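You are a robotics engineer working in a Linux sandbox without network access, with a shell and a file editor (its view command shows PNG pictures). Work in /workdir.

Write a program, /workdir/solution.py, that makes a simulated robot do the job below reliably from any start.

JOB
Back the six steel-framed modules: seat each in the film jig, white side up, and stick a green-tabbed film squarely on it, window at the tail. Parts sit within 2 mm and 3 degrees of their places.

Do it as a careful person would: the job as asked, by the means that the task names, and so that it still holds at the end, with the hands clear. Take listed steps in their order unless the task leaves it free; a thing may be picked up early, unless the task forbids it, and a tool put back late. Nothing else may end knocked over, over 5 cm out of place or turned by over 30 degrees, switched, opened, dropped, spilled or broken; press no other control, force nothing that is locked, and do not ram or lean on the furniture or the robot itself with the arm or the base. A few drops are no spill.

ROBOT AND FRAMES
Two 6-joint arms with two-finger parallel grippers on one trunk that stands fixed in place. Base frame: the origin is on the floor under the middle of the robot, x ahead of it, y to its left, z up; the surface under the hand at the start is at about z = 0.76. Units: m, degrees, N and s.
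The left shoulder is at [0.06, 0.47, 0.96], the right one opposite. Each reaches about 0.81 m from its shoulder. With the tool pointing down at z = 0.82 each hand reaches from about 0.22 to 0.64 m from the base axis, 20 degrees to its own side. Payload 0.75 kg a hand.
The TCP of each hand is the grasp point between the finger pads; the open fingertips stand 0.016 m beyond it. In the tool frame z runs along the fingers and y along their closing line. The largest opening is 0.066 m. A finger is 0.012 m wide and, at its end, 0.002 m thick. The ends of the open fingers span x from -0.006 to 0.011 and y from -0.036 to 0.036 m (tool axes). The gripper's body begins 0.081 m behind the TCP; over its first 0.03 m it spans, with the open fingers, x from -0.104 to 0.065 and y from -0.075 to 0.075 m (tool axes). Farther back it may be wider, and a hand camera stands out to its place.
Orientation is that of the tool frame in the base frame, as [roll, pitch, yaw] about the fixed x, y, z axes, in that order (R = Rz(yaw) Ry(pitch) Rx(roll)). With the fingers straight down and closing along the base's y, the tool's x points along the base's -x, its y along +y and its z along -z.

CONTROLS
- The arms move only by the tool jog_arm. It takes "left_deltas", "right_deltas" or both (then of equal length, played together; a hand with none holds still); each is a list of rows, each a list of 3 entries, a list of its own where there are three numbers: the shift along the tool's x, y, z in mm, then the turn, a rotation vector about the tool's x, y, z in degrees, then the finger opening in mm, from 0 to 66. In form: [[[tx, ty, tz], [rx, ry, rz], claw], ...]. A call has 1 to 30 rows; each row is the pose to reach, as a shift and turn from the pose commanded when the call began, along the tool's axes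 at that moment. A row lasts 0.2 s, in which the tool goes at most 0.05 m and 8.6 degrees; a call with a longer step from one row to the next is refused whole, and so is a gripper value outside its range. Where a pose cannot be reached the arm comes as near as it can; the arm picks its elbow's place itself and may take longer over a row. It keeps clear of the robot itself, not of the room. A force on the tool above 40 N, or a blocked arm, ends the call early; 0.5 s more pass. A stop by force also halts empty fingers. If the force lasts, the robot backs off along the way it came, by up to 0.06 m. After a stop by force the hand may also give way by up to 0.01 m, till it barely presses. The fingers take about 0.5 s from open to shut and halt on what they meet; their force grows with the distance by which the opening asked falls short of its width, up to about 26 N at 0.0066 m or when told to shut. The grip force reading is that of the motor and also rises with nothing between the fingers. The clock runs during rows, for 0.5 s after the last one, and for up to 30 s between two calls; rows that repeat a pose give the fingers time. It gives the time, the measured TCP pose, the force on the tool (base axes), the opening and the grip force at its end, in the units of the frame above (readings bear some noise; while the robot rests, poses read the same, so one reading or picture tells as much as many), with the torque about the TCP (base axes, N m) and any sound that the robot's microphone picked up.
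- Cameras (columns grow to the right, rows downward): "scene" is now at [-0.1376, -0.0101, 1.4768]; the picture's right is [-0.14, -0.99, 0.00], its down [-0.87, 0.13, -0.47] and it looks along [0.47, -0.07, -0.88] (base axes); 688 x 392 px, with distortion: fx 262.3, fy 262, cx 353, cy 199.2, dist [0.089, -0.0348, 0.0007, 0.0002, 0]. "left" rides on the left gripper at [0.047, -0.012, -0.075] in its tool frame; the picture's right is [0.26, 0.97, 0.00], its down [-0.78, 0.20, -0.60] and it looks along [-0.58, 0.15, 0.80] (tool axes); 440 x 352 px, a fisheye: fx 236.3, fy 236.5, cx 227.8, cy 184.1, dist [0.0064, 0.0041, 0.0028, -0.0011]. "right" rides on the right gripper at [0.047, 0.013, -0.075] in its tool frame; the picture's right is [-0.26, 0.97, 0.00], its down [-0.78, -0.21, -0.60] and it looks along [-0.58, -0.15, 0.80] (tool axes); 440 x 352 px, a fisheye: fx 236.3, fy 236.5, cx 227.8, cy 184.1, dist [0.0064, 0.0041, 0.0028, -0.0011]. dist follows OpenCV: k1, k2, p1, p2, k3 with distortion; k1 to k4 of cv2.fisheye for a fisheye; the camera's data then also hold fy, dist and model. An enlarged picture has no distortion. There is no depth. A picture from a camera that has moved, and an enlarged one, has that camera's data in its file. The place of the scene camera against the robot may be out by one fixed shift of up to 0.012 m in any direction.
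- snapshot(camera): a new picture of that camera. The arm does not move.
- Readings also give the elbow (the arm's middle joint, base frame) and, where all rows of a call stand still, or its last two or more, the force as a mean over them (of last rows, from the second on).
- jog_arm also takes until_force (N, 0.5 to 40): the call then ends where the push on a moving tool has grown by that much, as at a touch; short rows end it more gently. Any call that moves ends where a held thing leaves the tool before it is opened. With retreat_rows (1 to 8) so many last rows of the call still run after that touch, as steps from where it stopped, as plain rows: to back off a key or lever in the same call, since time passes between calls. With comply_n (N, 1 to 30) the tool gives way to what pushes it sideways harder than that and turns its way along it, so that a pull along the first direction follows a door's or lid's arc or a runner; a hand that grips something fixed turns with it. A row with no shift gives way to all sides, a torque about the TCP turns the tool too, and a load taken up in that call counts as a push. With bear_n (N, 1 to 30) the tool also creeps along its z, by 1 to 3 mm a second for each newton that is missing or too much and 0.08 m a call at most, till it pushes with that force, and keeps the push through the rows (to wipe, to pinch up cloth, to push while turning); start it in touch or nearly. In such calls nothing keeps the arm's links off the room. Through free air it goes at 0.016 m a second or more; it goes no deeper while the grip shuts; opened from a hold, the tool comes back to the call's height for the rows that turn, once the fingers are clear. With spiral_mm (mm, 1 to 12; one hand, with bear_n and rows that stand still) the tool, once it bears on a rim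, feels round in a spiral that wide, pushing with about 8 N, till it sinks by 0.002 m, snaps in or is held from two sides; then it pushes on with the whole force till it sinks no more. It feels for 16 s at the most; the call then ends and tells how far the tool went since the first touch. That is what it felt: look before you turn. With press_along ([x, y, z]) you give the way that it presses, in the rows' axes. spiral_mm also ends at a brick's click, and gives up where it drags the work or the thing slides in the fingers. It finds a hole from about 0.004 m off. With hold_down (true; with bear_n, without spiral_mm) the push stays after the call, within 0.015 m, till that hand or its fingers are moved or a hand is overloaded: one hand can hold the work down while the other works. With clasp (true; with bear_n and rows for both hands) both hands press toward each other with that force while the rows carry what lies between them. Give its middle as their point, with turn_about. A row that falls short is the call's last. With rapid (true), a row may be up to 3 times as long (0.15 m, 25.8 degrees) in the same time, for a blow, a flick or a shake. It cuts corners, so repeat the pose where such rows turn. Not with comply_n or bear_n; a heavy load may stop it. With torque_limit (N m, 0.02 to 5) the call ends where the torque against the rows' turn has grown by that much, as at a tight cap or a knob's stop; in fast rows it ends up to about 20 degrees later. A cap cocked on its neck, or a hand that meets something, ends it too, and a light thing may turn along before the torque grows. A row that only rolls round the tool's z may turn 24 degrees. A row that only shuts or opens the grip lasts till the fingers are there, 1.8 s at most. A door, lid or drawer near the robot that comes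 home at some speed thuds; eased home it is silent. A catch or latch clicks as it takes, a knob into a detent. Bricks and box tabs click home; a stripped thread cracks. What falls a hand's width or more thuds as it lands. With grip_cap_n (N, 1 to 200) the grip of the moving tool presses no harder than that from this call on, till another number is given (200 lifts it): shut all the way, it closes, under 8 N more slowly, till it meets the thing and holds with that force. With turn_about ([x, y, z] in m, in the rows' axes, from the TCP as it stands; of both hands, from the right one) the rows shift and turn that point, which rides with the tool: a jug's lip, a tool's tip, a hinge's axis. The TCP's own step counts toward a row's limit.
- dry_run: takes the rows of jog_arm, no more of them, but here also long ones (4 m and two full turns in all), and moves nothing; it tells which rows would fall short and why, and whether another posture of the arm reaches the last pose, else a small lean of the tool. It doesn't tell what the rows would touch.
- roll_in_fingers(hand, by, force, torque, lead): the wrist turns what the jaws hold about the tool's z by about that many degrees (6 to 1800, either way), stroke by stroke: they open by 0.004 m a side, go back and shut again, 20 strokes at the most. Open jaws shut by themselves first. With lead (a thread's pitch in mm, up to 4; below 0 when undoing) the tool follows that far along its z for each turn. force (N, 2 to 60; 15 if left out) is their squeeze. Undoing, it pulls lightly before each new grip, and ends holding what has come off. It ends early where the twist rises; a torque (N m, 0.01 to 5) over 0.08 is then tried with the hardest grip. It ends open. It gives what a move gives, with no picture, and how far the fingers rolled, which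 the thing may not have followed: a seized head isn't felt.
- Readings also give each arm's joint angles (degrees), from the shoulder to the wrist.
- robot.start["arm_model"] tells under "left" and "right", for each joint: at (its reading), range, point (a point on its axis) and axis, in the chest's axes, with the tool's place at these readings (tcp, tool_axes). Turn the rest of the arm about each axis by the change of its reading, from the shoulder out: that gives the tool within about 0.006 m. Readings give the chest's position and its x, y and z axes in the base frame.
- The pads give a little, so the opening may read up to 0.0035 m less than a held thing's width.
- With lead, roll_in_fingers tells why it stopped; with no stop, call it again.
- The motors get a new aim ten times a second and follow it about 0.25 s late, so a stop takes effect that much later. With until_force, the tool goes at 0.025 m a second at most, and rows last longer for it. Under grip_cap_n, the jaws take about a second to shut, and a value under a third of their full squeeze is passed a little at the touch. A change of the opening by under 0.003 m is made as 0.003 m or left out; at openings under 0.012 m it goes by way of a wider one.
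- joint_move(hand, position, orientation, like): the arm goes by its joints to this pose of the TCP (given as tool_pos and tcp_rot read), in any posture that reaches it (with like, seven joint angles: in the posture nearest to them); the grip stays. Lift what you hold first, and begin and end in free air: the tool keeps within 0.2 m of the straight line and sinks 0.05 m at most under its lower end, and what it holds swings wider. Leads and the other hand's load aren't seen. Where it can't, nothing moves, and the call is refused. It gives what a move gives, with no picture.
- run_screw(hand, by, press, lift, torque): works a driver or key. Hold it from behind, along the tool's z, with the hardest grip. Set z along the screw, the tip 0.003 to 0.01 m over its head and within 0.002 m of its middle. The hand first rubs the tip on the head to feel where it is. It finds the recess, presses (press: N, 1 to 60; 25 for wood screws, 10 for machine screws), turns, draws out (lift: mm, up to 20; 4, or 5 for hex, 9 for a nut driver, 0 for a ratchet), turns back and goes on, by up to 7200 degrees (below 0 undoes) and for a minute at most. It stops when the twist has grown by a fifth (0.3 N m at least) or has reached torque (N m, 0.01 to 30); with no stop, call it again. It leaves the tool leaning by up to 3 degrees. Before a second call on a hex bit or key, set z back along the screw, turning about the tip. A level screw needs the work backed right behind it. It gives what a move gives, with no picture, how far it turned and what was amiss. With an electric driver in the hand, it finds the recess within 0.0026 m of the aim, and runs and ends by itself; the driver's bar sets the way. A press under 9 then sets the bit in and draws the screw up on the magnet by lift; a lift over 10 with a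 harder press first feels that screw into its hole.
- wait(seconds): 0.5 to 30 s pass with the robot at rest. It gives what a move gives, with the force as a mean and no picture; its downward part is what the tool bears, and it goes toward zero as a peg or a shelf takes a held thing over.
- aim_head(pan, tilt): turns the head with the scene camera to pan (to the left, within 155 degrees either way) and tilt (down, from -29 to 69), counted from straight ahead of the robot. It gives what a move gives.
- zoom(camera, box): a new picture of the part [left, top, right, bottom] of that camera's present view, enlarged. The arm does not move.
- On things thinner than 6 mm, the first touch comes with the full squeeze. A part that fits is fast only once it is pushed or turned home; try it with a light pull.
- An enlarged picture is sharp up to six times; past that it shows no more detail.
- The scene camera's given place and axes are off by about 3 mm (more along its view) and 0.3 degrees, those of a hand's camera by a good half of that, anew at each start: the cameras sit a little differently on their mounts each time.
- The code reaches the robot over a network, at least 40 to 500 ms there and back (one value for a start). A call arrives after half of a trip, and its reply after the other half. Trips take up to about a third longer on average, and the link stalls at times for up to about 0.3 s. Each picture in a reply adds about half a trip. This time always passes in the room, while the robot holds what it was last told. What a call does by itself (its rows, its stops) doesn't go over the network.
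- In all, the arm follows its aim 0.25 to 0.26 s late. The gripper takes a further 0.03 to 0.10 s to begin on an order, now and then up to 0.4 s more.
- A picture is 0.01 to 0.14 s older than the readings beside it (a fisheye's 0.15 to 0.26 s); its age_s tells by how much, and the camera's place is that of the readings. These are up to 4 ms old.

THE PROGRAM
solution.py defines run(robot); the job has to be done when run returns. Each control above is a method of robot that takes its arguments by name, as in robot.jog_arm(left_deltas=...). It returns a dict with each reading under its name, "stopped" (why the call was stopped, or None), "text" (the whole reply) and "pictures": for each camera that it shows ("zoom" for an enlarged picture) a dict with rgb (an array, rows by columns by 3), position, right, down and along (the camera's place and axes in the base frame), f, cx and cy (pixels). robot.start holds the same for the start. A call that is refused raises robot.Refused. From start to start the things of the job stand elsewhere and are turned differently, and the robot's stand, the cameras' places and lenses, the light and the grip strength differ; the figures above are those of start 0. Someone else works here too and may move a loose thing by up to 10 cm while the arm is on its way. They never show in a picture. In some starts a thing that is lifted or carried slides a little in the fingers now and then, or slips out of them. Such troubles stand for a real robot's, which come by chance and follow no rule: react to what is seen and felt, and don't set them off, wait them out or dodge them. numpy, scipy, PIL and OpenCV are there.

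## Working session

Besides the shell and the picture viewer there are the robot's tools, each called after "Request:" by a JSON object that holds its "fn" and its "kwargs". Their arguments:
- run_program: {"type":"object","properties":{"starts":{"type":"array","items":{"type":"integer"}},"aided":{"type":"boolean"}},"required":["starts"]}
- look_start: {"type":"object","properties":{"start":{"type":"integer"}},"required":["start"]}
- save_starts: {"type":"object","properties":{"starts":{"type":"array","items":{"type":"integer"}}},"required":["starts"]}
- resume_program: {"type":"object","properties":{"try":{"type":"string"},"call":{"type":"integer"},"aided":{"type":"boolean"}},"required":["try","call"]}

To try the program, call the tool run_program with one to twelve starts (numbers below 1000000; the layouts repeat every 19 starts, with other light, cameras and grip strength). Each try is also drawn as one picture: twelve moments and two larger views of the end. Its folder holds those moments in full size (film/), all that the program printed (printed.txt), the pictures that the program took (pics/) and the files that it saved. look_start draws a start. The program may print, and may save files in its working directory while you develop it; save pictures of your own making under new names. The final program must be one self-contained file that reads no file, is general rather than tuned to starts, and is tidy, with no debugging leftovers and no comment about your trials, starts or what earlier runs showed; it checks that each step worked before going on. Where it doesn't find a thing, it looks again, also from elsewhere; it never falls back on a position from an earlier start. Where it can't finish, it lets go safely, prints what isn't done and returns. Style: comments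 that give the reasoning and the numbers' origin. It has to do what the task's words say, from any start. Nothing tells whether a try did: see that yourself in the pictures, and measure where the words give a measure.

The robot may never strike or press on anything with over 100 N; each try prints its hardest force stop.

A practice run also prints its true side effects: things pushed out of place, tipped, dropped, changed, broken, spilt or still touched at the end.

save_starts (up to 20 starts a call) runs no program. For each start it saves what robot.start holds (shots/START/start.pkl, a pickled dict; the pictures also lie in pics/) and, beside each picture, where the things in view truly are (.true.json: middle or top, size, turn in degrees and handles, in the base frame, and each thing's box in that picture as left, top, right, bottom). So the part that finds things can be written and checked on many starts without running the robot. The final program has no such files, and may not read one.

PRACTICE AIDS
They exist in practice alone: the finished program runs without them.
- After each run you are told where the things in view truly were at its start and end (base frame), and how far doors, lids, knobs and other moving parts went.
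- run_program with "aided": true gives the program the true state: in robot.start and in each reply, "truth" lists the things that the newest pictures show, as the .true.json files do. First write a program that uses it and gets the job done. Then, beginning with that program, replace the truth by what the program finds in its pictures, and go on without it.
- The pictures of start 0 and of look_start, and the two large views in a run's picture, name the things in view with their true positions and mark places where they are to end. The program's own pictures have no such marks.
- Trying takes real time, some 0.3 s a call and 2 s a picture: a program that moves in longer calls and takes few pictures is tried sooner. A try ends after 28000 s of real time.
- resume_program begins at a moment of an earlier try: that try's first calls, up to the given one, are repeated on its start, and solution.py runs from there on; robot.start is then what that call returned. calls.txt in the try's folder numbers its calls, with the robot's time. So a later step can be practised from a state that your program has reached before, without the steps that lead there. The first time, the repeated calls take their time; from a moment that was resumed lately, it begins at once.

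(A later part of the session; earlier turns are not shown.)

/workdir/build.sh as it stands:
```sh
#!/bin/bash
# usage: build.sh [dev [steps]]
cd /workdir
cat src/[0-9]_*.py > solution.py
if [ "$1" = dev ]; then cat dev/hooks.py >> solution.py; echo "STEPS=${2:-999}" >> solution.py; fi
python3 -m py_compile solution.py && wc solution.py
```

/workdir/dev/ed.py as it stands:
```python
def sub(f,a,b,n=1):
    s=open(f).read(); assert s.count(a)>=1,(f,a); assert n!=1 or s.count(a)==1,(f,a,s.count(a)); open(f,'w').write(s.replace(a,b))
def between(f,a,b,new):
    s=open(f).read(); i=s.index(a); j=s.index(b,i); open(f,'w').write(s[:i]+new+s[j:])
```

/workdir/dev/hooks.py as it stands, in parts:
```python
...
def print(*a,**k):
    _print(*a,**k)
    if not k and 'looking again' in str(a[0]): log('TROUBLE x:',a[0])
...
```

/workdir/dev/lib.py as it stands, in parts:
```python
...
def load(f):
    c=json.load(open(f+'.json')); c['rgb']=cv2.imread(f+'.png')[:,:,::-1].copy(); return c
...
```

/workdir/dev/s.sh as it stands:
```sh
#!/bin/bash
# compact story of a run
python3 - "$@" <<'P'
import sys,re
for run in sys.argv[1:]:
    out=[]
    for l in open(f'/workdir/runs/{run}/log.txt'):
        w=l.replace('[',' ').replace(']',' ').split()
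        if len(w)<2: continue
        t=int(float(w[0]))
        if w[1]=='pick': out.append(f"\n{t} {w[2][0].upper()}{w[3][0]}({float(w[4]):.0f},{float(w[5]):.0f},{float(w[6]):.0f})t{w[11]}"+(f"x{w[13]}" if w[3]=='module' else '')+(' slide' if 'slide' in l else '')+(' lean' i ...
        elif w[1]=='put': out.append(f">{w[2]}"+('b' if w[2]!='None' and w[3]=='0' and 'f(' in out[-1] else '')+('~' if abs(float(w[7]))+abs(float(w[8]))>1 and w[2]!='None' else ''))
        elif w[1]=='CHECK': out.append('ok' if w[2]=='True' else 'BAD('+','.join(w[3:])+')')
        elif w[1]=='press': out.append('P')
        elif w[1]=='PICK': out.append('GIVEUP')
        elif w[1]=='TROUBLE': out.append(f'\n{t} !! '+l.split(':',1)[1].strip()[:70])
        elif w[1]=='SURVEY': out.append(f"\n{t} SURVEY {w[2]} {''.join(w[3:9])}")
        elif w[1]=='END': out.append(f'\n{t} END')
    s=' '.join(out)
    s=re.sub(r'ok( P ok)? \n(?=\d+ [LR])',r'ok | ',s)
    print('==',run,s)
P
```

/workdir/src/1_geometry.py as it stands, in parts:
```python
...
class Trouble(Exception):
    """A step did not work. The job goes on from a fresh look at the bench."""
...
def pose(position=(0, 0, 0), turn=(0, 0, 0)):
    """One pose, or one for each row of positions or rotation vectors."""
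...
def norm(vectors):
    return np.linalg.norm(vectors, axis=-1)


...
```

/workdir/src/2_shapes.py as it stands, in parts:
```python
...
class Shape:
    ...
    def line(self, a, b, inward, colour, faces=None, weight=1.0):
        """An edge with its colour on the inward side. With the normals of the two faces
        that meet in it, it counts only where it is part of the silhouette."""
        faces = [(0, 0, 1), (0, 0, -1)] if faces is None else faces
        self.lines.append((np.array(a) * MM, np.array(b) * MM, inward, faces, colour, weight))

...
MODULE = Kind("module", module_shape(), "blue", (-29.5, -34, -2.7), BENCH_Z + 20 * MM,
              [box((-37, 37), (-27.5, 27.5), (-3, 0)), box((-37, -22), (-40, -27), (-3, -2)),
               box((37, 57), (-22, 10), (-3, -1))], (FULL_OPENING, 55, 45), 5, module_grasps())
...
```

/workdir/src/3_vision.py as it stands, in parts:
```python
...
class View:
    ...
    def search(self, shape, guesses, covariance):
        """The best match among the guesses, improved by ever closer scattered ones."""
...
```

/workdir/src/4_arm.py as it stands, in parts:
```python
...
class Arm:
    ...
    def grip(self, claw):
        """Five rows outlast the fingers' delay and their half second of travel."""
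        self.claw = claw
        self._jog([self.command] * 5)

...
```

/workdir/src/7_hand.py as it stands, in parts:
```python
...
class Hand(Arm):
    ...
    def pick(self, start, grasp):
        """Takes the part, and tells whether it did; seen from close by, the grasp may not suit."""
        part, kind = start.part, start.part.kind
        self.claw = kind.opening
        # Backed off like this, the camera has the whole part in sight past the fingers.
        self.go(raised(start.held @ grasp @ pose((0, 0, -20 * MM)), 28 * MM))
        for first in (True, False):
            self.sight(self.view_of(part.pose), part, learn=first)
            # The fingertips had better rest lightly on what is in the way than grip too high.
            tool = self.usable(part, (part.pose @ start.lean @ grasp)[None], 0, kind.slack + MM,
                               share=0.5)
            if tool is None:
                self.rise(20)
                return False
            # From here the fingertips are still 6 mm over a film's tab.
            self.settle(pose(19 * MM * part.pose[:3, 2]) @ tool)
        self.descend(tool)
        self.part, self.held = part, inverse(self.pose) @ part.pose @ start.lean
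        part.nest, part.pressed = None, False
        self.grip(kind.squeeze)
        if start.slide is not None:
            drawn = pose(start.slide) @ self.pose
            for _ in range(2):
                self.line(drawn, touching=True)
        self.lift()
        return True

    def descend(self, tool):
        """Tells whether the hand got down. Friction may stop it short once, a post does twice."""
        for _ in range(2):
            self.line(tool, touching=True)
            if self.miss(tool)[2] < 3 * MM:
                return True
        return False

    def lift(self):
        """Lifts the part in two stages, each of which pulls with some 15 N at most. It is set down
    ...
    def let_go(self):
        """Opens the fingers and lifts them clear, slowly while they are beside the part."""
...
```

```bash
cd /workdir && cp old/solution_final1.py solution.py; dev/s.sh 044_start78 044_start83; grep -B14 -A14 "STOP" runs/044_start78/log.txt | cut -c1-230
```

```text
== 044_start78 
3 SURVEY 12 (0,0,0,0,0,0) 
3 SURVEY 12 (0,0,0,0,0,0) 
75 Lm(504,171,780)t45x1 >5 ok | 116 Lm(505,255,781)t20x8 >2 ok | 161 Rm(513,39,785)t45x14 
188 !! stopped in row 2 (right hand): the force on the tool passed its limit  
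215 SURVEY 12 (0,0,1,0,0,1) 
215 Rm(513,39,785)t45x14 GIVEUP 
248 Lm(505,338,783)t45x8 >1~ ok | 329 Rm(514,-49,786)t20x8 >0 ok | 381 Lm(637,337,777)t-0x5 >None 
422 Lm(505,171,780)t40x12 >1~ ok | 473 Rm(514,-49,785)t27x10 >3 ok | 534 Lm(634,253,778)t-10x2 >None 
574 Lm(505,172,780)t45x8 >1~ ok | 633 Rm(513,-49,786)t45x14 >4 BAD(-0.3,0.6,-1.2,-0.8,-2.6,-0.6) 
683 !! the module in nest 5 does not seem to be seated; looking again 
698 SURVEY 12 (1,0,1,1,1,1) 
698 Rf(531,-258,774)t20 >1b 
746 Lf(513,-50,782)t50 >5 ok | 808 Lm(631,168,780)t10x8 >None 
860 Lm(507,170,780)t40x12 >1~ ok | 913 Rf(618,-257,775)t40 >4 ok | 957 Rf(618,-321,774)t20 >3 ok | 1000 Rf(531,-321,774)t27 >2 ok | 1079 Rf(510,-465,767)t10 >1 ok | 1129 Rf(614,-434,774)t-0 >0 ok P ok 
1207 SURVEY 12 (2,2,2,2,2,2) 
1207 END
== 044_start83 
3 SURVEY 12 (0,0,0,0,0,0) 
3 SURVEY 12 (0,0,0,0,0,0) 
62 Lm(439,307,782)t10x2 >2 ok | 103 Lm(570,388,779)t10x7 >5 ok | 145 Lm(567,304,779)t-0x5 >1 ok | 198 Lm(573,472,779)t20x8 >4 ok | 254 Lf(438,-46,775)t20 slide 
287 !! stopped in row 7 (left hand): the held thing left the tool; the comman 
298 SURVEY 12 (0,1,1,0,1,1) 
298 Rf(482,-166,774)t10 >None 
343 Lf(482,-108,775)t45 >4 ok | 409 Rf(570,-166,774)t34 >1 ok | 490 Lf(429,-41,778)t27 slide >5 ok | 553 Lm(443,392,780)t-10x7 >0 ok | 631 Rf(570,-229,775)t20 >0 ok | 702 Rf(624,-48,788)t10 slide lean 
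722 !! stopped in row 7 (right hand): the held thing left the tool; the comma 
734 SURVEY 12 (2,2,1,0,2,2) 
734 Rf(620,-51,788)t-10 slide lean >None 
792 Lm(449,479,776)t-0x5 >None 
832 Lm(440,305,779)t40x7 >3 BAD(0.4,0.1,-0.5,1.6,2.7,0.6) 
882 !! the module in nest 4 does not seem to be seated; looking again 
896 SURVEY 12 (2,2,1,1,2,2) 
896 Lf(484,-108,774)t40 >2 ok | 966 Rf(477,-258,775)t34 >3 ok P ok 
1072 SURVEY 12 (2,2,2,2,2,2) 
1072 END
 148.3       line   [-2.7  0.7 -3.5] turn 0.4 F [ 3.8 -4.  -5.6]
 148.3     jig True 0.83 1412 tip moved [ 0.1 -0.2 -0.3] [ 0.  -0.1  0. ] o024
 148.3     sight module 0.63 1062 m0.87 off [ 0.  -0.2  0.3 -0.1 -0.1  0.2] now [513.2  39.1 785.3  -0.1  -0.1   0.3] tip moved [0. 0. 0.] o025
 148.3   CHECK True [ 0.  -0.2  0.3 -0.1 -0.1  0.2]
 160.3       travel left [ 303.1  455.  1029.2  177.     0.1 -178.7] [0.1 0.2 0.5] q [ -4.7 100.9 106.6  -0.   84.3  -4.9]
 161.2  pick right module [513.2  39.1 785.3  -0.1  -0.1   0.3] tilt 45 x 14  
 172.2       travel right [498.4  39.  832.9 179.9 -45.1   0.4] [-0.2  0.5 -0.2] q [  61.4   17.1   31.5  -47.2   56.7 -101.3]
 172.2     sight module 0.66 1057 m0.85 off [ 0.1  0.1  0.7  0.7 -0.3  0.2] now [513.3  39.  785.5   0.5  -0.4   0.5] tip moved [ 0.1 -0.1 -0.4] o026
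 174.4       line   [-0.1 -0.7 -1.6] turn 0.8 F [-2.  -2.4  2.5]
 174.4     sight module 0.60 1148 m0.86 off [-0.1  0.4 -0.1 -1.  -0.3 -0.1] now [513.2  39.4 785.4  -0.5  -0.6   0.3] tip moved [0. 0. 0.] o027
 176.0       line   [-1.3 -0.7 -0.2] turn 0.4 F [ -8.2 -16.9   3.4]
 178.5       line T [-0.8 -1.8 -1.4] turn 0.4 F [ -6.9 -11.6   4.3]
 185.1       grip 45 58.1 21.9 F [-6.6 -7.3  6. ]
 187.2       line T [ -0.4  -0.2 -11.7] turn 0.3 F [ 19.8  27.6 -16.9]
 188.1    STOP stopped in row 2 (right hand): the force on the tool passed its limit at 40 N (the readings are from after the stop); the commanded pose is now the measured one DRY every row is in reach
 188.1 TROUBLE x: stopped in row 2 (right hand): the force on the tool passed its limit at 40 N (the readings are from after the stop); the commanded pose is now the measured one; looking again
 190.0       line   [ 0.8  5.7 12.2] turn 1.4 F [ 7.1 12.1 -5.5]
 191.8       travel right [ 511.8   37.3  816.1 -179.9  -44.9   -0. ] [1.1 2.2 8.6] q [  60.3   14.5   28.2  -47.6   55.8 -100.9]
 195.3       line T [ 2.1  4.1 12.3] turn 1.3 F [ -5.2 -10.5   3.6]
 197.4       line T [ 1.8  3.7 10.5] turn 0.8 F [ -9.6 -17.8   2.4]
 199.3       grip 66.0 65.9 0.1 F [ -8.6 -16.1   3.4]
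 201.4       line T [ 1.1  3.3 10.1] turn 1.2 F [ 5.4  8.3 -6.5]
 203.3       line   [ 1.2  3.5 13.7] turn 1.7 F [11.4 19.9 -4.7]
 214.3       travel right [ 303.5 -445.9 1032.4  178.2   -2.4  178.9] [-0.4 -0.8  0.5] q [  3.5 101.6 107.2   1.2  83.6   3.1]
 215.2      lies module True 0.78 m0.70 [ 0.8 -0.1  0.   0.7  0.2  0.3]
 215.2      lies module True 0.75 m0.84 [ 0.2 -0.1 -0.   0.9  0.3 -0.2]
 215.2 SURVEY 12 (0, 0, 1, 0, 0, 1) spots [12, 48] cpu 3.6 jig [566.4 -48.6 782.    0.    0.    0.1] tall [array([ 839.2, -720.6,  845. ]), array([ 827.1, -466.6,  845. ]), array([725. , 106.4, 845. ])]
 215.2       module [636.9 337.4 777.3  -0.    0.  179. ]
 215.2       module [633.9 252.8 778.1   0.1   0.4 175. ]
```

```bash
cd /workdir && cat runs/03[47]_*/log.txt runs/04[24]_*/log.txt | awk '$2=="grip" && $3==45 {print int($4*2+0.5)/2}' | sort -n | uniq -c; echo; cat runs/03[47]_*/log.txt runs/04[24]_*/log.txt | awk '$2=="grip" && $3==0 {print int($4*2+0.5)/2}' | sort -n | uniq -c; grep -H -A3 "grip 45 5[6-9]\|grip 45 6" runs/03[047]_*/log.txt runs/04[24]_*/log.txt | cut -c1-170 | head -40; awk '$1>700 && $1<765' runs/044_start83/log.txt | cut -c1-200 | grep -v "lies\|   film\|  module"
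```

```text
      6 44.5
      6 45
     47 53.5
    148 54
      2 58

    156 0
      1 1.5
      2 2
runs/037_start59/log.txt: 168.1       grip 45 58.1 28.3 F [0.2 4.1 5.3]
runs/037_start59/log.txt- 170.2       line T [ -0.5  -0.3 -11.7] turn 0.3 F [ 14.4  19.5 -17.4]
runs/037_start59/log.txt- 171.4       line T [-0.4 -0.2  0.1] turn 0.6 F [-4.9 -7.4 -0.1]
runs/037_start59/log.txt- 173.3       grip 66.0 66.0 0.0 F [ -6.8 -11.    1.6]
--
runs/044_start78/log.txt: 185.1       grip 45 58.1 21.9 F [-6.6 -7.3  6. ]
runs/044_start78/log.txt- 187.2       line T [ -0.4  -0.2 -11.7] turn 0.3 F [ 19.8  27.6 -16.9]
runs/044_start78/log.txt- 188.1    STOP stopped in row 2 (right hand): the force on the tool passed its limit at 40 N (the readings are from after the stop); the commande
runs/044_start78/log.txt- 188.1 TROUBLE x: stopped in row 2 (right hand): the force on the tool passed its limit at 40 N (the readings are from after the stop); the comma
 701.9       travel left [ 309.4  460.4 1031.1  175.8    0.2  177.6] [-0.  -0.3  1.5] q [ -4.9 101.3 106.7   0.   84.   -5. ]
 702.8  pick right film [624.1 -47.8 788.    0.5 -17.2  47.8] tilt 10 x -35 slide [-70.6 -70.8] lean
 711.7       travel right [ 586.5  -75.2  845.6 -162.6   -9.1  -45.1] [ 1.1 -0.7  0.5] q [ 38.4  20.6  26.5  -5.9  65.6 -89.9]
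 711.7     sight film 0.66 709 m0.70 off [ 0.1 -2.9 -2.7  0.4 -0.1 -0.1] now [626.5 -47.5 775.    0.9   0.6  47.9] tip moved [-0.7  0.7  1. ] o097
 714.2       line   [-1.1  0.4 -5.2] turn 0.6 F [8.7 7.1 1.7]
 715.6       line   [-0.8 -0.8 -0.7] turn 0.7 F [19.  15.  -3.7]
 715.6     sight film 0.61 642 m0.61 off [-0.  -0.3 -0.1  0.  -0.  -0. ] now [626.7 -47.7 774.9   0.9   0.6  47.9] tip moved [0. 0. 0.] o098
 718.5       line T [-0.1  0.8  1.3] turn 0.9 F [-4.  -2.1  3. ]
 720.5       grip 0 1.4 29.1 F [-13.4 -11.1   3.2]
 722.6    STOP stopped in row 7 (right hand): the held thing left the tool; the commanded pose is now the measured one DRY every row is in reach
 722.6 TROUBLE x: stopped in row 7 (right hand): the held thing left the tool; the commanded pose is now the measured one; looking again
 724.6       line   [2.1 2.3 4.7] turn 1.1 F [ 6.1  4.1 -5.1]
 733.4       travel right [ 309.4 -447.5 1030.6 -178.3   -0.4 -174.2] [0.7 2.9 3. ] q [  4.9 101.6 106.7   0.6  83.7   5. ]
 734.2 SURVEY 12 (2, 2, 1, 0, 2, 2) spots [12, 48] cpu 1.5 jig [518.5 106.3 782.    0.    0.    0. ] tall [array([ 810. , -576.3,  845. ]), array([ 796.5, -334.1,  845. ]), array([ 755.4, -533.1,  845
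 734.2  pick right film [620.1 -50.6 787.6   0.  -17.7  49.4] tilt -10 x -35 slide [-67.1 -67.3] lean
 745.9       travel right [588.7 -84.6 846.  162.1   9.5 136.3] [-1.2 -0.8  0.8] q [37.6 23.7 32.9 -5.3 61.4 87.5]
 745.9     sight film 0.61 804 m0.52 off [ 0.2 -0.5 -2.2  0.1 -0.1  0.1] now [621.6 -49.4 774.9   0.1   0.2  49.5] tip moved [-0.2  0.1  0.8] o102
 748.2       line   [ 0.4 -0.6 -0.2] turn 1.0 F [-1.2 -1.9  2.5]
 748.2     sight film 0.59 780 m0.46 off [-0.1 -0.  -0.1 -0.   0.   0. ] now [621.5 -49.5 774.8   0.    0.2  49.5] tip moved [0. 0. 0.] o103
 751.0       line T [-0.2  0.5  0.3] turn 0.6 F [-3.1 -4.4  3.1]
 753.0       grip 0 2.0 28.7 F [-5.7 -4.7  4. ]
 761.4       line T [1.5 5.8 7.3] turn 1.3 F [11.2  9.6 -1. ]
 763.3       line T [1.2 3.5 6.8] turn 0.7 F [-5.3 -2.8  5.5]
```

```bash
cd /workdir && python3 - <<'E'
import json,glob,re
for run in ('043_start83','043_start78'):
    calls={int(l.split()[0]):(float(l.split()[1]),l.split()[3]) for l in open(f'runs/{run}/calls.txt')}
    out=[];last=None
    for f in sorted(glob.glob(f'runs/{run}/pics/*zoom*.json'),key=lambda f:int(re.search(r'/(\d+)_',f).group(1))):
        n=int(re.search(r'/(\d+)_',f).group(1)); d=json.load(open(f)); p=d['position']
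        if p[2]>1.3:
            if last!='S': out.append(f'\n{n}@{calls[n][0]:.0f} SURVEY')
            last='S'
        else:
            out.append(f'{n}({p[0]*100:.0f},{p[1]*100:.0f})'); last='h'
    print(run,' '.join(out))
E
```

```text
043_start83 43(41,1) 43(40,-4) 43(59,13) 43(42,29) 43(58,-14) 43(46,29) 43(45,-9) 
43@71 SURVEY 43(46,-4) 43(38,38) 43(55,4) 43(37,1) 43(47,-35) 43(51,12) 43(58,12) 
43@71 SURVEY 43(46,-7) 43(54,37) 
43@71 SURVEY 43(44,8) 43(42,14) 
43@71 SURVEY 43(47,32) 43(46,-15) 43(55,-23) 43(54,1) 43(41,-5) 
43@71 SURVEY 43(55,14) 43(60,21) 43(48,-34) 43(41,24) 43(47,4) 
43@71 SURVEY 43(55,3) 43(55,23) 43(44,18) 43(46,-7) 
43@71 SURVEY 43(60,21) 43(44,9) 43(53,46) 43(58,13) 43(58,12) 43(51,29) 43(55,-23) 43(40,46) 43(44,2) 43(43,18) 43(55,-24) 
43@71 SURVEY 43(35,3) 43(44,8) 43(55,23) 43(48,1) 43(51,13) 43(44,2) 43(55,4) 43(55,-19) 43(41,29) 43(53,-4) 43(41,-0) 
43@71 SURVEY 43(41,25) 43(55,14) 43(51,12) 
43@71 SURVEY 43(46,29) 43(58,-14) 43(54,1) 43(47,-8) 43(50,4) 
43@71 SURVEY 43(46,-6) 
43@71 SURVEY 43(47,-35) 
43@71 SURVEY 43(46,-15) 43(53,0) 43(47,-10) 
43@71 SURVEY 43(55,4) 43(40,46) 43(55,37) 43(42,12) 43(37,2) 43(58,11) 43(54,1) 43(54,1) 43(47,29) 
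43@71 SURVEY 43(43,18) 43(55,-19) 43(50,-29) 43(59,11) 
43@71 SURVEY 43(41,0) 43(44,9) 43(55,4) 43(41,0) 43(54,1) 43(44,2) 43(46,-15) 
43@71 SURVEY 43(58,3) 
43@71 SURVEY 43(43,18) 43(56,4) 43(55,13) 43(55,4) 43(46,-9) 43(46,-5) 43(54,46) 43(60,21) 43(53,46) 43(46,-7) 43(51,29) 
43@71 SURVEY 43(55,23) 43(55,-20) 43(46,-8) 43(38,38) 43(55,4) 43(58,12) 
43@71 SURVEY 43(42,-6) 43(55,37) 43(40,46) 43(51,13) 43(43,18) 43(38,38) 
43@71 SURVEY 43(48,1) 43(52,29) 43(58,3) 43(44,8) 
43@71 SURVEY 43(43,18) 
43@71 SURVEY 43(58,19) 43(58,19) 43(53,-4) 
43@71 SURVEY 43(47,32) 
43@71 SURVEY 43(44,8) 43(41,29) 43(51,-28) 43(41,24) 
43@71 SURVEY
043_start78 43(62,7) 
43@72 SURVEY 43(45,3) 43(58,-12) 43(61,-14) 43(50,-5) 43(60,8) 43(46,3) 43(52,27) 43(44,34) 
43@72 SURVEY 43(54,19) 43(59,-13) 43(55,1) 43(62,-14) 43(45,19) 43(48,-10) 43(50,-29) 43(59,-25) 43(51,27) 43(49,-29) 43(43,-3) 
43@72 SURVEY 43(48,5) 43(44,-3) 43(49,19) 
43@72 SURVEY 43(50,-1) 
43@72 SURVEY 43(58,33) 43(59,6) 43(48,-14) 
43@72 SURVEY 43(59,-13) 
43@72 SURVEY 43(56,-42) 43(48,-10) 43(47,-4) 43(49,-2) 43(50,-1) 43(46,19) 43(50,-5) 43(59,6) 43(44,-4) 43(47,19) 
43@72 SURVEY 43(64,18) 43(51,-3) 43(47,4) 
43@72 SURVEY 43(44,-3) 43(49,-0) 43(49,-24) 43(50,-4) 43(52,-4) 43(49,19) 43(46,-9) 43(43,-3) 43(44,-3) 43(47,-4) 
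43@72 SURVEY 43(60,-6) 
43@72 SURVEY 43(48,-3) 43(55,19) 43(49,-2) 43(46,-12) 43(48,16) 43(46,19) 43(45,-10) 43(44,33) 43(50,-1) 43(45,-9) 43(64,18) 43(59,-12) 
43@72 SURVEY 43(48,16) 
43@72 SURVEY 43(56,25) 43(49,-2) 43(56,-42) 
43@72 SURVEY 43(61,-14) 43(47,19) 
43@72 SURVEY 43(44,-48) 43(46,4) 
43@72 SURVEY 43(55,19) 
43@72 SURVEY 43(48,-14) 
43@72 SURVEY 43(62,-14) 
43@72 SURVEY 43(58,-33) 43(52,2) 43(56,25) 43(58,-5) 
43@72 SURVEY 43(58,-13) 
43@72 SURVEY 43(45,-9) 43(56,25) 43(48,4) 43(45,-9) 43(53,5) 43(58,-24) 43(48,19) 
43@72 SURVEY 43(61,-6) 43(47,4) 43(47,-5) 43(43,-3) 
43@72 SURVEY 43(48,-4) 43(43,33) 43(48,4) 
43@72 SURVEY 43(52,4) 
43@72 SURVEY 43(42,-3) 43(59,8) 43(48,4) 43(46,-47) 
43@72 SURVEY 43(59,-13) 43(53,6) 43(49,-1) 43(45,3) 43(48,-10) 
43@72 SURVEY 43(58,-8) 43(50,-29) 43(47,-5) 43(51,-3) 43(58,-8) 43(58,33) 43(44,-3) 43(61,-14) 43(49,-25) 43(56,19) 
43@72 SURVEY 43(58,-8) 
43@72 SURVEY 43(48,5) 
43@72 SURVEY 43(56,18) 
43@72 SURVEY 43(48,5) 43(59,6) 43(48,19) 
43@72 SURVEY 43(45,3) 
43@72 SURVEY 43(58,-5) 43(52,3) 43(58,-32) 43(44,-3) 43(45,3) 43(58,-25) 43(48,19) 43(52,27) 43(46,-5) 
43@72 SURVEY 43(46,4) 43(58,-5) 43(56,-42) 43(47,4) 43(46,-12) 43(47,19) 43(48,19) 43(49,-25) 43(48,-14) 43(58,33) 43(61,7) 43(49,1) 43(48,-2) 
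43@72 SURVEY 43(47,3) 43(46,-9) 43(48,-4) 
43@72 SURVEY 43(50,-5) 
43@72 SURVEY 43(60,8) 43(46,-47) 43(56,19) 
43@72 SURVEY 43(44,-4) 43(58,-8) 43(64,18) 43(58,-32) 43(53,6)
```

```bash
cd /workdir && cat > dev/trace.py <<'E'
import json,glob,os,sys
import numpy as np
for run in sys.argv[1:]:
    calls={int(l.split()[0]):(float(l.split()[1]),l.split()[3]) for l in open(f'/workdir/runs/{run}/calls.txt')}
    out=[];last=None;prev=None
    num=lambda f:int(os.path.basename(f).split('_')[0])
    for f in sorted(glob.glob(f'/workdir/runs/{run}/pics/*zoom*.json'),key=num):
        n=num(f); p=np.array(json.load(open(f))['position'])
        if p[2]>1.3:
            if last!='S': out.append(f'\n{n}@{calls[n][0]:.0f} SURVEY')
            last='S'; prev=None
        else:
            if prev is None or np.linalg.norm(p-prev)>0.05: out.append(f'{n}({p[0]*100:.0f},{p[1]*100:.0f})')
            last='h'; prev=p
    print(run,' '.join(out))
E
python3 dev/trace.py 043_start83 043_start78
```

```text
Traceback (most recent call last):
  File "/workdir/dev/trace.py", line 10, in <module>
    if last!='S': out.append(f'\n{n}@{calls[n][0]:.0f} SURVEY')
                                      ~~~~~^^^
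KeyError: 1171
```

```bash
cd /workdir && tail -3 runs/043_start83/calls.txt; ls runs/043_start83/pics | sort -n | tail -4; awk '{print $4}' runs/043_start83/calls.txt | sort | uniq -c; cat runs/043_start83/pics/$(ls runs/043_start83/pics | sort -n | grep json | tail -1) | head -c 600
```

```text
1111 1216.0 s joint_move
1112 1216.2 s zoom
1113 1216.7 s zoom
1171_zoom.json
1171_zoom.png
1172_zoom.json
1172_zoom.png
      1 aim_head
    469 dry_run
    469 jog_arm
     19 joint_move
      1 snapshot
    154 zoom
{"position": [-0.1222, 0.0, 1.493], "right": [-0.0002, -1.0, 0.0], "down": [-0.7655, 0.0002, -0.6435], "along": [0.6435, -0.0001, -0.7655], "f": 1149.9, "cx": 496.3, "cy": 207.5, "age_s": 0.11}
```

```bash
cd /workdir && cat > dev/trace.py <<'E'
import json,glob,os,sys
import numpy as np
for run in sys.argv[1:]:
    zooms=[(int(l.split()[0]),float(l.split()[1])) for l in open(f'/workdir/runs/{run}/calls.txt') if l.split()[3]=='zoom']
    out=[];last=None;prev=None
    num=lambda f:int(os.path.basename(f).split('_')[0])
    files=sorted(glob.glob(f'/workdir/runs/{run}/pics/*zoom*.json'),key=num)
    print(len(zooms),len(files))
    for f,(c,t) in zip(files,zooms):
        n=num(f); p=np.array(json.load(open(f))['position'])
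        if p[2]>1.3:
            if last!='S': out.append(f'\npic{n} call{c}@{t:.0f} SURVEY')
            last='S'; prev=None
        else:
            if prev is None or np.linalg.norm(p-prev)>0.05: out.append(f'{n}({p[0]*100:.0f},{p[1]*100:.0f})')
            last='h'; prev=p
    print(run,' '.join(out))
E
python3 dev/trace.py 043_start83 043_start78
```

```text
154 154
043_start83 
pic5 call5@5 SURVEY 22(42,14) 36(47,4) 50(42,29) 71(44,18) 99(51,29) 121(51,12) 159(55,37) 180(58,13) 239(54,46) 258(60,21) 281(41,-5) 
pic317 call283@331 SURVEY 326(37,2) 346(41,24) 366(43,18) 382(46,-15) 402(46,-9) 442(55,14) 488(55,-20) 503(44,8) 566(38,38) 582(41,0) 632(55,-24) 648(44,2) 696(58,-14) 
pic718 call668@765 SURVEY 724(40,46) 750(47,32) 788(55,3) 
pic905 call851@938 SURVEY 911(51,-28) 
pic934 call880@972 SURVEY 940(48,-34) 962(54,1) 1056(58,3) 1078(53,-4) 1096(47,-10) 1103(46,-4) 1138(55,23) 1157(58,19) 
pic1171 call1112@1216 SURVEY
205 205
043_start78 
pic5 call5@5 SURVEY 24(55,1) 47(45,-9) 64(45,19) 81(59,6) 103(51,27) 120(53,6) 
pic144 call122@160 SURVEY 154(46,4) 
pic184 call157@212 SURVEY 193(46,4) 212(48,-14) 236(43,33) 254(45,3) 300(56,25) 322(56,18) 340(46,19) 357(49,-2) 396(62,-14) 414(46,3) 
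pic440 call399@481 SURVEY 447(58,33) 469(55,19) 486(47,19) 502(50,-1) 531(46,-5) 551(58,-5) 587(49,-25) 602(48,-3) 627(49,1) 642(60,8) 676(64,18) 702(48,16) 734(48,-2) 
pic744 call693@820 SURVEY 753(50,-4) 762(58,-25) 779(59,-12) 865(50,-29) 880(48,-10) 908(58,-33) 925(48,4) 
pic1045 call988@1093 SURVEY 1053(43,-3) 
pic1080 call1023@1134 SURVEY 1089(52,-4) 
pic1097 call1039@1163 SURVEY 1105(47,-4) 
pic1131 call1072@1207 SURVEY 1139(42,-3) 
pic1166 call1107@1248 SURVEY 1174(44,-3) 1244(44,-48) 1261(58,-8) 1320(56,-42) 1337(46,-9) 1376(51,-3) 
pic1391 call1329@1456 SURVEY
```

```bash
cd /workdir && python3 - <<'E'
import sys; sys.path.insert(0,'dev')
from ed import sub
sub('src/7_hand.py','''        self.grip(kind.squeeze)
        if start.slide is not None:
            drawn = pose(start.slide) @ self.pose
            for _ in range(2):
                self.line(drawn, touching=True)
        self.lift()
        return True
''','''        try:
            self.grip(kind.squeeze)
            # The pads give by up to 3.5 mm; a finger that has caught a post too adds 3 or 4.
            if kind is MODULE and not -3.5 < self.opening - kind.width < 0.5:
                raise Trouble("the fingers have not closed on the module alone")
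            if start.slide is not None:
                drawn = pose(start.slide) @ self.pose
                for _ in range(2):
                    self.line(drawn, touching=True)
        except Trouble:
            # The part still lies where it can be left, and lifting it now would force it.
            if self.part:
                self.let_go()
            raise
        self.lift()
        return True
''')
E
./build.sh dev
```

```text
  2170  13409 109480 solution.py
```

Request:
{"fn": "run_program", "kwargs": {"starts": [97,116,102,121,88,107], "aided": false}}

```text
start 97: the program ran to its end; ended at 1372 s after 1070 calls; force stops 0; side effects: none; picture: runs/045_start97/film.png
truly, at the start (base frame, m): steel-framed module middle [0.513, 0.331, 0.779], turned -5.0 degrees; green-tabbed film middle [0.524, -0.259, 0.784], turned 0.0 degrees; steel-framed module middle [0.51, 0.247, 0.779], turned -4.0 degrees; green-tabbed film middle [0.524, -0.322, 0.784], turned 0.0 degrees; steel-framed module middle [0.509, 0.164, 0.779], turned 1.0 degrees; green-tabbed film middle [0.509, -0.47, 0.769], turned -46.0 degrees; steel-framed module middle [0.619, 0.34, 0.779], turned 179.0 degrees; green-tabbed film middle [0.612, -0.259, 0.784], turned 0.0 degrees; steel-framed module middle [0.617, 0.257, 0.779], turned 175.0 degrees; green-tabbed film middle [0.612, -0.322, 0.784], turned 0.0 degrees; steel-framed module middle [0.615, 0.173, 0.779], turned 178.0 degrees; green-tabbed film middle [0.611, -0.44, 0.779], turned -91.0 degrees; module holder middle [0.564, 0.252, 0.768], turned -92.0 degrees; gel pick-up stick middle [0.732, 0.105, 0.822], turned 90.0 degrees
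truly, at the end (base frame, m): steel-framed module middle [0.624, -0.144, 0.784], turned 1.0 degrees; green-tabbed film middle [0.613, 0.038, 0.795], turned 0.0 degrees; steel-framed module middle [0.518, -0.144, 0.784], turned 0.0 degrees; green-tabbed film middle [0.507, 0.038, 0.795], turned 0.0 degrees; steel-framed module middle [0.624, 0.032, 0.784], turned 0.0 degrees; green-tabbed film middle [0.508, -0.05, 0.795], turned 0.0 degrees; steel-framed module middle [0.518, 0.032, 0.784], turned 0.0 degrees; green-tabbed film middle [0.614, -0.139, 0.795], turned 0.0 degrees; steel-framed module middle [0.518, -0.056, 0.784], turned 1.0 degrees; green-tabbed film middle [0.613, -0.05, 0.795], turned 0.0 degrees; steel-framed module middle [0.624, -0.056, 0.784], turned 0.0 degrees; green-tabbed film middle [0.508, -0.138, 0.795], turned 1.0 degrees; spent liner middle [0.6, 0.541, 0.761], its own corners [[0.676, 0.424, 0.762], [0.692, 0.645, 0.763], [0.524, 0.657, 0.76], [0.508, 0.436, 0.765]], 100% lying open; spent liner middle [0.609, 0.529, 0.761], its own corners [[0.608, 0.389, 0.763], [0.744, 0.565, 0.762], [0.611, 0.667, 0.77], [0.475, 0.492, 0.76]], 100% lying open; module holder middle [0.564, 0.252, 0.768], turned -92.0 degrees; spent liner middle [0.625, 0.515, 0.76], its own corners [[0.664, 0.381, 0.76], [0.743, 0.588, 0.761], [0.586, 0.649, 0.761], [0.507, 0.441, 0.76]], 100% lying open
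truly, parts that move: tweezer leaf turns from 5 (shut) to 0 (open) degrees: 5 at the start, 5 to 5 on the way, 5 at the end
All six modules are seated and backed.

start 116: the program ran to its end; ended at 1278 s after 932 calls; force stops 0; side effects: none; picture: runs/045_start116/film.png
truly, at the start (base frame, m): steel-framed module middle [0.513, 0.331, 0.779], turned -5.0 degrees; green-tabbed film middle [0.524, -0.259, 0.784], turned 0.0 degrees; steel-framed module middle [0.51, 0.247, 0.779], turned -4.0 degrees; green-tabbed film middle [0.524, -0.322, 0.784], turned 0.0 degrees; steel-framed module middle [0.509, 0.164, 0.779], turned 1.0 degrees; green-tabbed film middle [0.509, -0.47, 0.769], turned -46.0 degrees; steel-framed module middle [0.619, 0.34, 0.779], turned 179.0 degrees; green-tabbed film middle [0.612, -0.259, 0.784], turned 0.0 degrees; steel-framed module middle [0.617, 0.257, 0.779], turned 175.0 degrees; green-tabbed film middle [0.612, -0.322, 0.784], turned 0.0 degrees; steel-framed module middle [0.615, 0.173, 0.779], turned 178.0 degrees; green-tabbed film middle [0.611, -0.44, 0.779], turned -91.0 degrees; module holder middle [0.564, 0.252, 0.768], turned -92.0 degrees; gel pick-up stick middle [0.732, 0.105, 0.822], turned 90.0 degrees; fresh backing film middle [0.711, 0.185, 0.761], turned 88.0 degrees; fresh backing film middle [0.714, 0.257, 0.761], turned 88.0 degrees
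truly, at the end (base frame, m): steel-framed module middle [0.624, -0.056, 0.784], turned 0.0 degrees; green-tabbed film middle [0.613, 0.039, 0.795], turned 0.0 degrees; steel-framed module middle [0.625, -0.144, 0.784], turned 1.0 degrees; green-tabbed film middle [0.507, 0.038, 0.795], turned 0.0 degrees; steel-framed module middle [0.518, -0.144, 0.784], turned 0.0 degrees; green-tabbed film middle [0.508, -0.05, 0.795], turned 0.0 degrees; steel-framed module middle [0.624, 0.032, 0.784], turned 0.0 degrees; green-tabbed film middle [0.614, -0.05, 0.795], turned 0.0 degrees; steel-framed module middle [0.518, -0.056, 0.784], turned 0.0 degrees; green-tabbed film middle [0.615, -0.138, 0.795], turned 1.0 degrees; steel-framed module middle [0.518, 0.032, 0.784], turned 0.0 degrees; green-tabbed film middle [0.508, -0.138, 0.795], turned 0.0 degrees; spent liner middle [0.6, 0.541, 0.761], its own corners [[0.676, 0.424, 0.762], [0.692, 0.645, 0.763], [0.524, 0.657, 0.76], [0.508, 0.436, 0.765]], 100% lying open; spent liner middle [0.609, 0.529, 0.761], its own corners [[0.608, 0.389, 0.763], [0.744, 0.565, 0.762], [0.611, 0.667, 0.77], [0.475, 0.492, 0.76]], 100% lying open; module holder middle [0.564, 0.253, 0.768], turned -92.0 degrees; spent liner middle [0.625, 0.515, 0.76], its own corners [[0.664, 0.381, 0.76], [0.743, 0.588, 0.761], [0.586, 0.649, 0.761], [0.507, 0.441, 0.76]], 100% lying open
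truly, parts that move: tweezer leaf turns from 5 (shut) to 0 (open) degrees: 5 at the start, 5 to 5 on the way, 5 at the end
the fingers have not closed on the module alone; looking again
stopped in row 20 (left hand): the held thing left the tool; the commanded pose is now the measured one; looking again
All six modules are seated and backed.

start 102: the program ran to its end; ended at 1191 s after 874 calls; force stops 1, the hardest at 40 N; side effects: none; picture: runs/045_start102/film.png
truly, at the start (base frame, m): steel-framed module middle [0.447, 0.462, 0.779], turned -5.0 degrees; green-tabbed film middle [0.431, -0.052, 0.783], turned 9.0 degrees; steel-framed module middle [0.445, 0.379, 0.779], turned -4.0 degrees; green-tabbed film middle [0.474, -0.172, 0.784], turned 0.0 degrees; steel-framed module middle [0.443, 0.295, 0.779], turned 1.0 degrees; green-tabbed film middle [0.469, -0.264, 0.784], turned 92.0 degrees; steel-framed module middle [0.554, 0.471, 0.779], turned 179.0 degrees; green-tabbed film middle [0.62, -0.053, 0.783], turned 48.0 degrees; steel-framed module middle [0.552, 0.388, 0.779], turned 175.0 degrees; green-tabbed film middle [0.562, -0.172, 0.784], turned 0.0 degrees; steel-framed module middle [0.549, 0.304, 0.779], turned 178.0 degrees; green-tabbed film middle [0.562, -0.235, 0.784], turned 0.0 degrees; module holder middle [0.498, 0.383, 0.768], turned -92.0 degrees; gel pick-up stick middle [0.682, 0.255, 0.822], turned 90.0 degrees; fresh backing film middle [0.661, 0.335, 0.761], turned 88.0 degrees; picker stand middle [0.682, 0.255, 0.777], turned 90.0 degrees
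truly, at the end (base frame, m): steel-framed module middle [0.574, 0.006, 0.784], turned 0.0 degrees; green-tabbed film middle [0.565, 0.189, 0.795], turned 0.0 degrees; steel-framed module middle [0.468, 0.094, 0.784], turned 0.0 degrees; green-tabbed film middle [0.564, 0.1, 0.795], turned 0.0 degrees; steel-framed module middle [0.468, 0.182, 0.784], turned 0.0 degrees; green-tabbed film middle [0.564, 0.012, 0.795], turned 0.0 degrees; steel-framed module middle [0.468, 0.006, 0.784], turned 0.0 degrees; green-tabbed film middle [0.458, 0.189, 0.795], turned 0.0 degrees; steel-framed module middle [0.575, 0.182, 0.784], turned 1.0 degrees; green-tabbed film middle [0.458, 0.1, 0.795], turned 0.0 degrees; steel-framed module middle [0.574, 0.094, 0.784], turned 0.0 degrees; green-tabbed film middle [0.457, 0.012, 0.795], turned 0.0 degrees; module holder middle [0.498, 0.383, 0.768], turned -92.0 degrees; spent liner middle [0.559, 0.679, 0.761], its own corners [[0.558, 0.54, 0.763], [0.694, 0.715, 0.762], [0.56, 0.817, 0.77], [0.425, 0.642, 0.76]], 100% lying open; spent liner middle [0.55, 0.691, 0.761], its own corners [[0.626, 0.574, 0.762], [0.642, 0.795, 0.763], [0.474, 0.808, 0.76], [0.458, 0.586, 0.765]], 100% lying open; spent liner middle [0.575, 0.665, 0.76], its own corners [[0.613, 0.532, 0.76], [0.693, 0.739, 0.761], [0.536, 0.799, 0.761], [0.457, 0.592, 0.76]], 100% lying open
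truly, parts that move: tweezer leaf turns from 5 (shut) to 0 (open) degrees: 5 at the start, 5 to 5 on the way, 5 at the end
stopped in row 13 (left hand): the held thing left the tool; the commanded pose is now the measured one; looking again
stopped in row 4 (left hand): the held thing left the tool; the commanded pose is now the measured one; looking again
stopped in row 5 (right hand): the force on the tool passed its limit at 40 N (the readings are from after the stop); the commanded pose is now the measured one; looking again
All six modules are seated and backed.

start 121: the program ran to its end; ended at 1068 s after 798 calls; force stops 1, the hardest at 40 N; side effects: none; picture: runs/045_start121/film.png
truly, at the start (base frame, m): steel-framed module middle [0.447, 0.462, 0.779], turned -5.0 degrees; green-tabbed film middle [0.431, -0.052, 0.783], turned 9.0 degrees; steel-framed module middle [0.445, 0.379, 0.779], turned -4.0 degrees; green-tabbed film middle [0.474, -0.172, 0.784], turned 0.0 degrees; steel-framed module middle [0.443, 0.295, 0.779], turned 1.0 degrees; green-tabbed film middle [0.469, -0.264, 0.784], turned 92.0 degrees; steel-framed module middle [0.554, 0.471, 0.779], turned 179.0 degrees; green-tabbed film middle [0.62, -0.053, 0.783], turned 48.0 degrees; steel-framed module middle [0.552, 0.388, 0.779], turned 175.0 degrees; green-tabbed film middle [0.562, -0.172, 0.784], turned 0.0 degrees; steel-framed module middle [0.549, 0.304, 0.779], turned 178.0 degrees; green-tabbed film middle [0.562, -0.235, 0.784], turned 0.0 degrees; module holder middle [0.498, 0.383, 0.768], turned -92.0 degrees; gel pick-up stick middle [0.682, 0.255, 0.822], turned 90.0 degrees; fresh backing film middle [0.661, 0.335, 0.761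], turned 88.0 degrees; fresh backing film middle [0.664, 0.407, 0.761], turned 88.0 degrees
truly, at the end (base frame, m): steel-framed module middle [0.574, 0.006, 0.784], turned 0.0 degrees; green-tabbed film middle [0.458, 0.188, 0.795], turned -1.0 degrees; steel-framed module middle [0.468, 0.006, 0.784], turned 0.0 degrees; green-tabbed film middle [0.564, 0.101, 0.795], turned 0.0 degrees; steel-framed module middle [0.468, 0.182, 0.784], turned 0.0 degrees; green-tabbed film middle [0.565, 0.013, 0.795], turned 0.0 degrees; steel-framed module middle [0.574, 0.094, 0.784], turned 0.0 degrees; green-tabbed film middle [0.564, 0.188, 0.795], turned 0.0 degrees; steel-framed module middle [0.573, 0.182, 0.784], turned 0.0 degrees; green-tabbed film middle [0.458, 0.1, 0.795], turned 0.0 degrees; steel-framed module middle [0.468, 0.094, 0.784], turned 0.0 degrees; green-tabbed film middle [0.458, 0.012, 0.795], turned 0.0 degrees; module holder middle [0.498, 0.383, 0.768], turned -92.0 degrees; spent liner middle [0.559, 0.679, 0.761], its own corners [[0.558, 0.54, 0.763], [0.694, 0.715, 0.762], [0.56, 0.817, 0.77], [0.425, 0.642, 0.76]], 100% lying open; spent liner middle [0.55, 0.691, 0.761], its own corners [[0.626, 0.574, 0.762], [0.642, 0.795, 0.763], [0.474, 0.808, 0.76], [0.458, 0.586, 0.765]], 100% lying open; spent liner middle [0.575, 0.665, 0.76], its own corners [[0.613, 0.532, 0.76], [0.693, 0.739, 0.761], [0.536, 0.799, 0.761], [0.457, 0.592, 0.76]], 100% lying open
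truly, parts that move: tweezer leaf turns from 5 (shut) to 0 (open) degrees: 5 at the start, 5 to 5 on the way, 5 at the end
stopped in row 6 (right hand): the force on the tool passed its limit at 40 N (the readings are from after the stop); the commanded pose is now the measured one; looking again
All six modules are seated and backed.

start 88: the program ran to its end; ended at 1191 s after 971 calls; force stops 0; side effects: none; picture: runs/045_start88/film.png
truly, at the start (base frame, m): steel-framed module middle [0.49, 0.387, 0.779], turned -4.0 degrees; green-tabbed film middle [0.481, -0.174, 0.783], turned 116.0 degrees; steel-framed module middle [0.49, 0.303, 0.779], turned -3.0 degrees; green-tabbed film middle [0.524, -0.272, 0.784], turned 0.0 degrees; steel-framed module middle [0.489, 0.22, 0.779], turned 2.0 degrees; green-tabbed film middle [0.476, -0.368, 0.784], turned 103.0 degrees; steel-framed module middle [0.597, 0.398, 0.779], turned -180.0 degrees; green-tabbed film middle [0.612, -0.209, 0.784], turned 0.0 degrees; steel-framed module middle [0.596, 0.315, 0.779], turned 176.0 degrees; green-tabbed film middle [0.612, -0.272, 0.784], turned 0.0 degrees; steel-framed module middle [0.595, 0.231, 0.779], turned 179.0 degrees; green-tabbed film middle [0.604, -0.404, 0.777], turned 165.0 degrees; module holder middle [0.543, 0.309, 0.768], turned -90.0 degrees
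truly, at the end (base frame, m): steel-framed module middle [0.518, 0.082, 0.784], turned 0.0 degrees; green-tabbed film middle [0.614, 0.088, 0.795], turned 0.0 degrees; steel-framed module middle [0.624, -0.006, 0.784], turned 0.0 degrees; green-tabbed film middle [0.508, 0.088, 0.795], turned 0.0 degrees; steel-framed module middle [0.624, 0.082, 0.784], turned 0.0 degrees; green-tabbed film middle [0.509, 0.0, 0.795], turned 1.0 degrees; steel-framed module middle [0.624, -0.094, 0.784], turned 0.0 degrees; green-tabbed film middle [0.614, -0.089, 0.795], turned 0.0 degrees; steel-framed module middle [0.519, -0.006, 0.784], turned 0.0 degrees; green-tabbed film middle [0.614, 0.0, 0.795], turned -1.0 degrees; steel-framed module middle [0.518, -0.094, 0.784], turned 1.0 degrees; green-tabbed film middle [0.508, -0.088, 0.795], turned 0.0 degrees; module holder middle [0.543, 0.309, 0.768], turned -90.0 degrees; spent liner middle [0.6, 0.591, 0.761], its own corners [[0.676, 0.474, 0.762], [0.692, 0.695, 0.763], [0.524, 0.707, 0.76], [0.508, 0.486, 0.765]], 100% lying open; spent liner middle [0.609, 0.579, 0.761], its own corners [[0.608, 0.439, 0.763], [0.744, 0.615, 0.762], [0.611, 0.717, 0.77], [0.475, 0.542, 0.76]], 100% lying open; spent liner middle [0.625, 0.565, 0.76], its own corners [[0.664, 0.431, 0.76], [0.743, 0.638, 0.761], [0.586, 0.699, 0.761], [0.507, 0.491, 0.76]], 100% lying open
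truly, parts that move: tweezer leaf turns from 5 (shut) to 0 (open) degrees: 5 at the start, 5 to 5 on the way, 5 at the end
the fingers have not closed on the module alone; looking again
All six modules are seated and backed.

start 107: the program ran to its end; ended at 1287 s after 1019 calls; force stops 0; side effects: none; picture: runs/045_start107/film.png
truly, at the start (base frame, m): steel-framed module middle [0.49, 0.387, 0.779], turned -4.0 degrees; green-tabbed film middle [0.481, -0.173, 0.783], turned 116.0 degrees; steel-framed module middle [0.489, 0.303, 0.779], turned -3.0 degrees; green-tabbed film middle [0.524, -0.272, 0.784], turned 0.0 degrees; steel-framed module middle [0.489, 0.22, 0.779], turned 2.0 degrees; green-tabbed film middle [0.476, -0.368, 0.784], turned 103.0 degrees; steel-framed module middle [0.596, 0.399, 0.779], turned -180.0 degrees; green-tabbed film middle [0.612, -0.209, 0.784], turned 0.0 degrees; steel-framed module middle [0.596, 0.315, 0.779], turned 176.0 degrees; green-tabbed film middle [0.612, -0.272, 0.784], turned 0.0 degrees; steel-framed module middle [0.595, 0.231, 0.779], turned 179.0 degrees; green-tabbed film middle [0.604, -0.404, 0.777], turned 165.0 degrees
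truly, at the end (base frame, m): steel-framed module middle [0.518, 0.082, 0.784], turned 0.0 degrees; green-tabbed film middle [0.614, 0.088, 0.795], turned 0.0 degrees; steel-framed module middle [0.624, -0.006, 0.784], turned 0.0 degrees; green-tabbed film middle [0.508, 0.088, 0.795], turned 0.0 degrees; steel-framed module middle [0.623, 0.082, 0.784], turned 0.0 degrees; green-tabbed film middle [0.508, 0.0, 0.795], turned 0.0 degrees; steel-framed module middle [0.624, -0.094, 0.784], turned 0.0 degrees; green-tabbed film middle [0.614, -0.088, 0.795], turned 0.0 degrees; steel-framed module middle [0.518, -0.006, 0.784], turned 1.0 degrees; green-tabbed film middle [0.613, 0.001, 0.795], turned 0.0 degrees; steel-framed module middle [0.518, -0.094, 0.784], turned 0.0 degrees; green-tabbed film middle [0.509, -0.088, 0.795], turned 0.0 degrees; module holder middle [0.543, 0.309, 0.768], turned -90.0 degrees; spent liner middle [0.6, 0.591, 0.761], its own corners [[0.676, 0.474, 0.762], [0.692, 0.696, 0.763], [0.524, 0.708, 0.76], [0.508, 0.486, 0.765]], 100% lying open; spent liner middle [0.609, 0.579, 0.761], its own corners [[0.608, 0.44, 0.763], [0.744, 0.615, 0.762], [0.61, 0.717, 0.77], [0.475, 0.542, 0.76]], 100% lying open; spent liner middle [0.625, 0.565, 0.76], its own corners [[0.663, 0.432, 0.76], [0.743, 0.639, 0.761], [0.586, 0.699, 0.761], [0.507, 0.492, 0.76]], 100% lying open
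truly, parts that move: tweezer leaf turns from 5 (shut) to 0 (open) degrees: 5 at the start, 5 to 5 on the way, 5 at the end
the module in nest 4 does not seem to be seated; looking again
the fingers have not closed on the module alone; looking again
All six modules are seated and backed.
```

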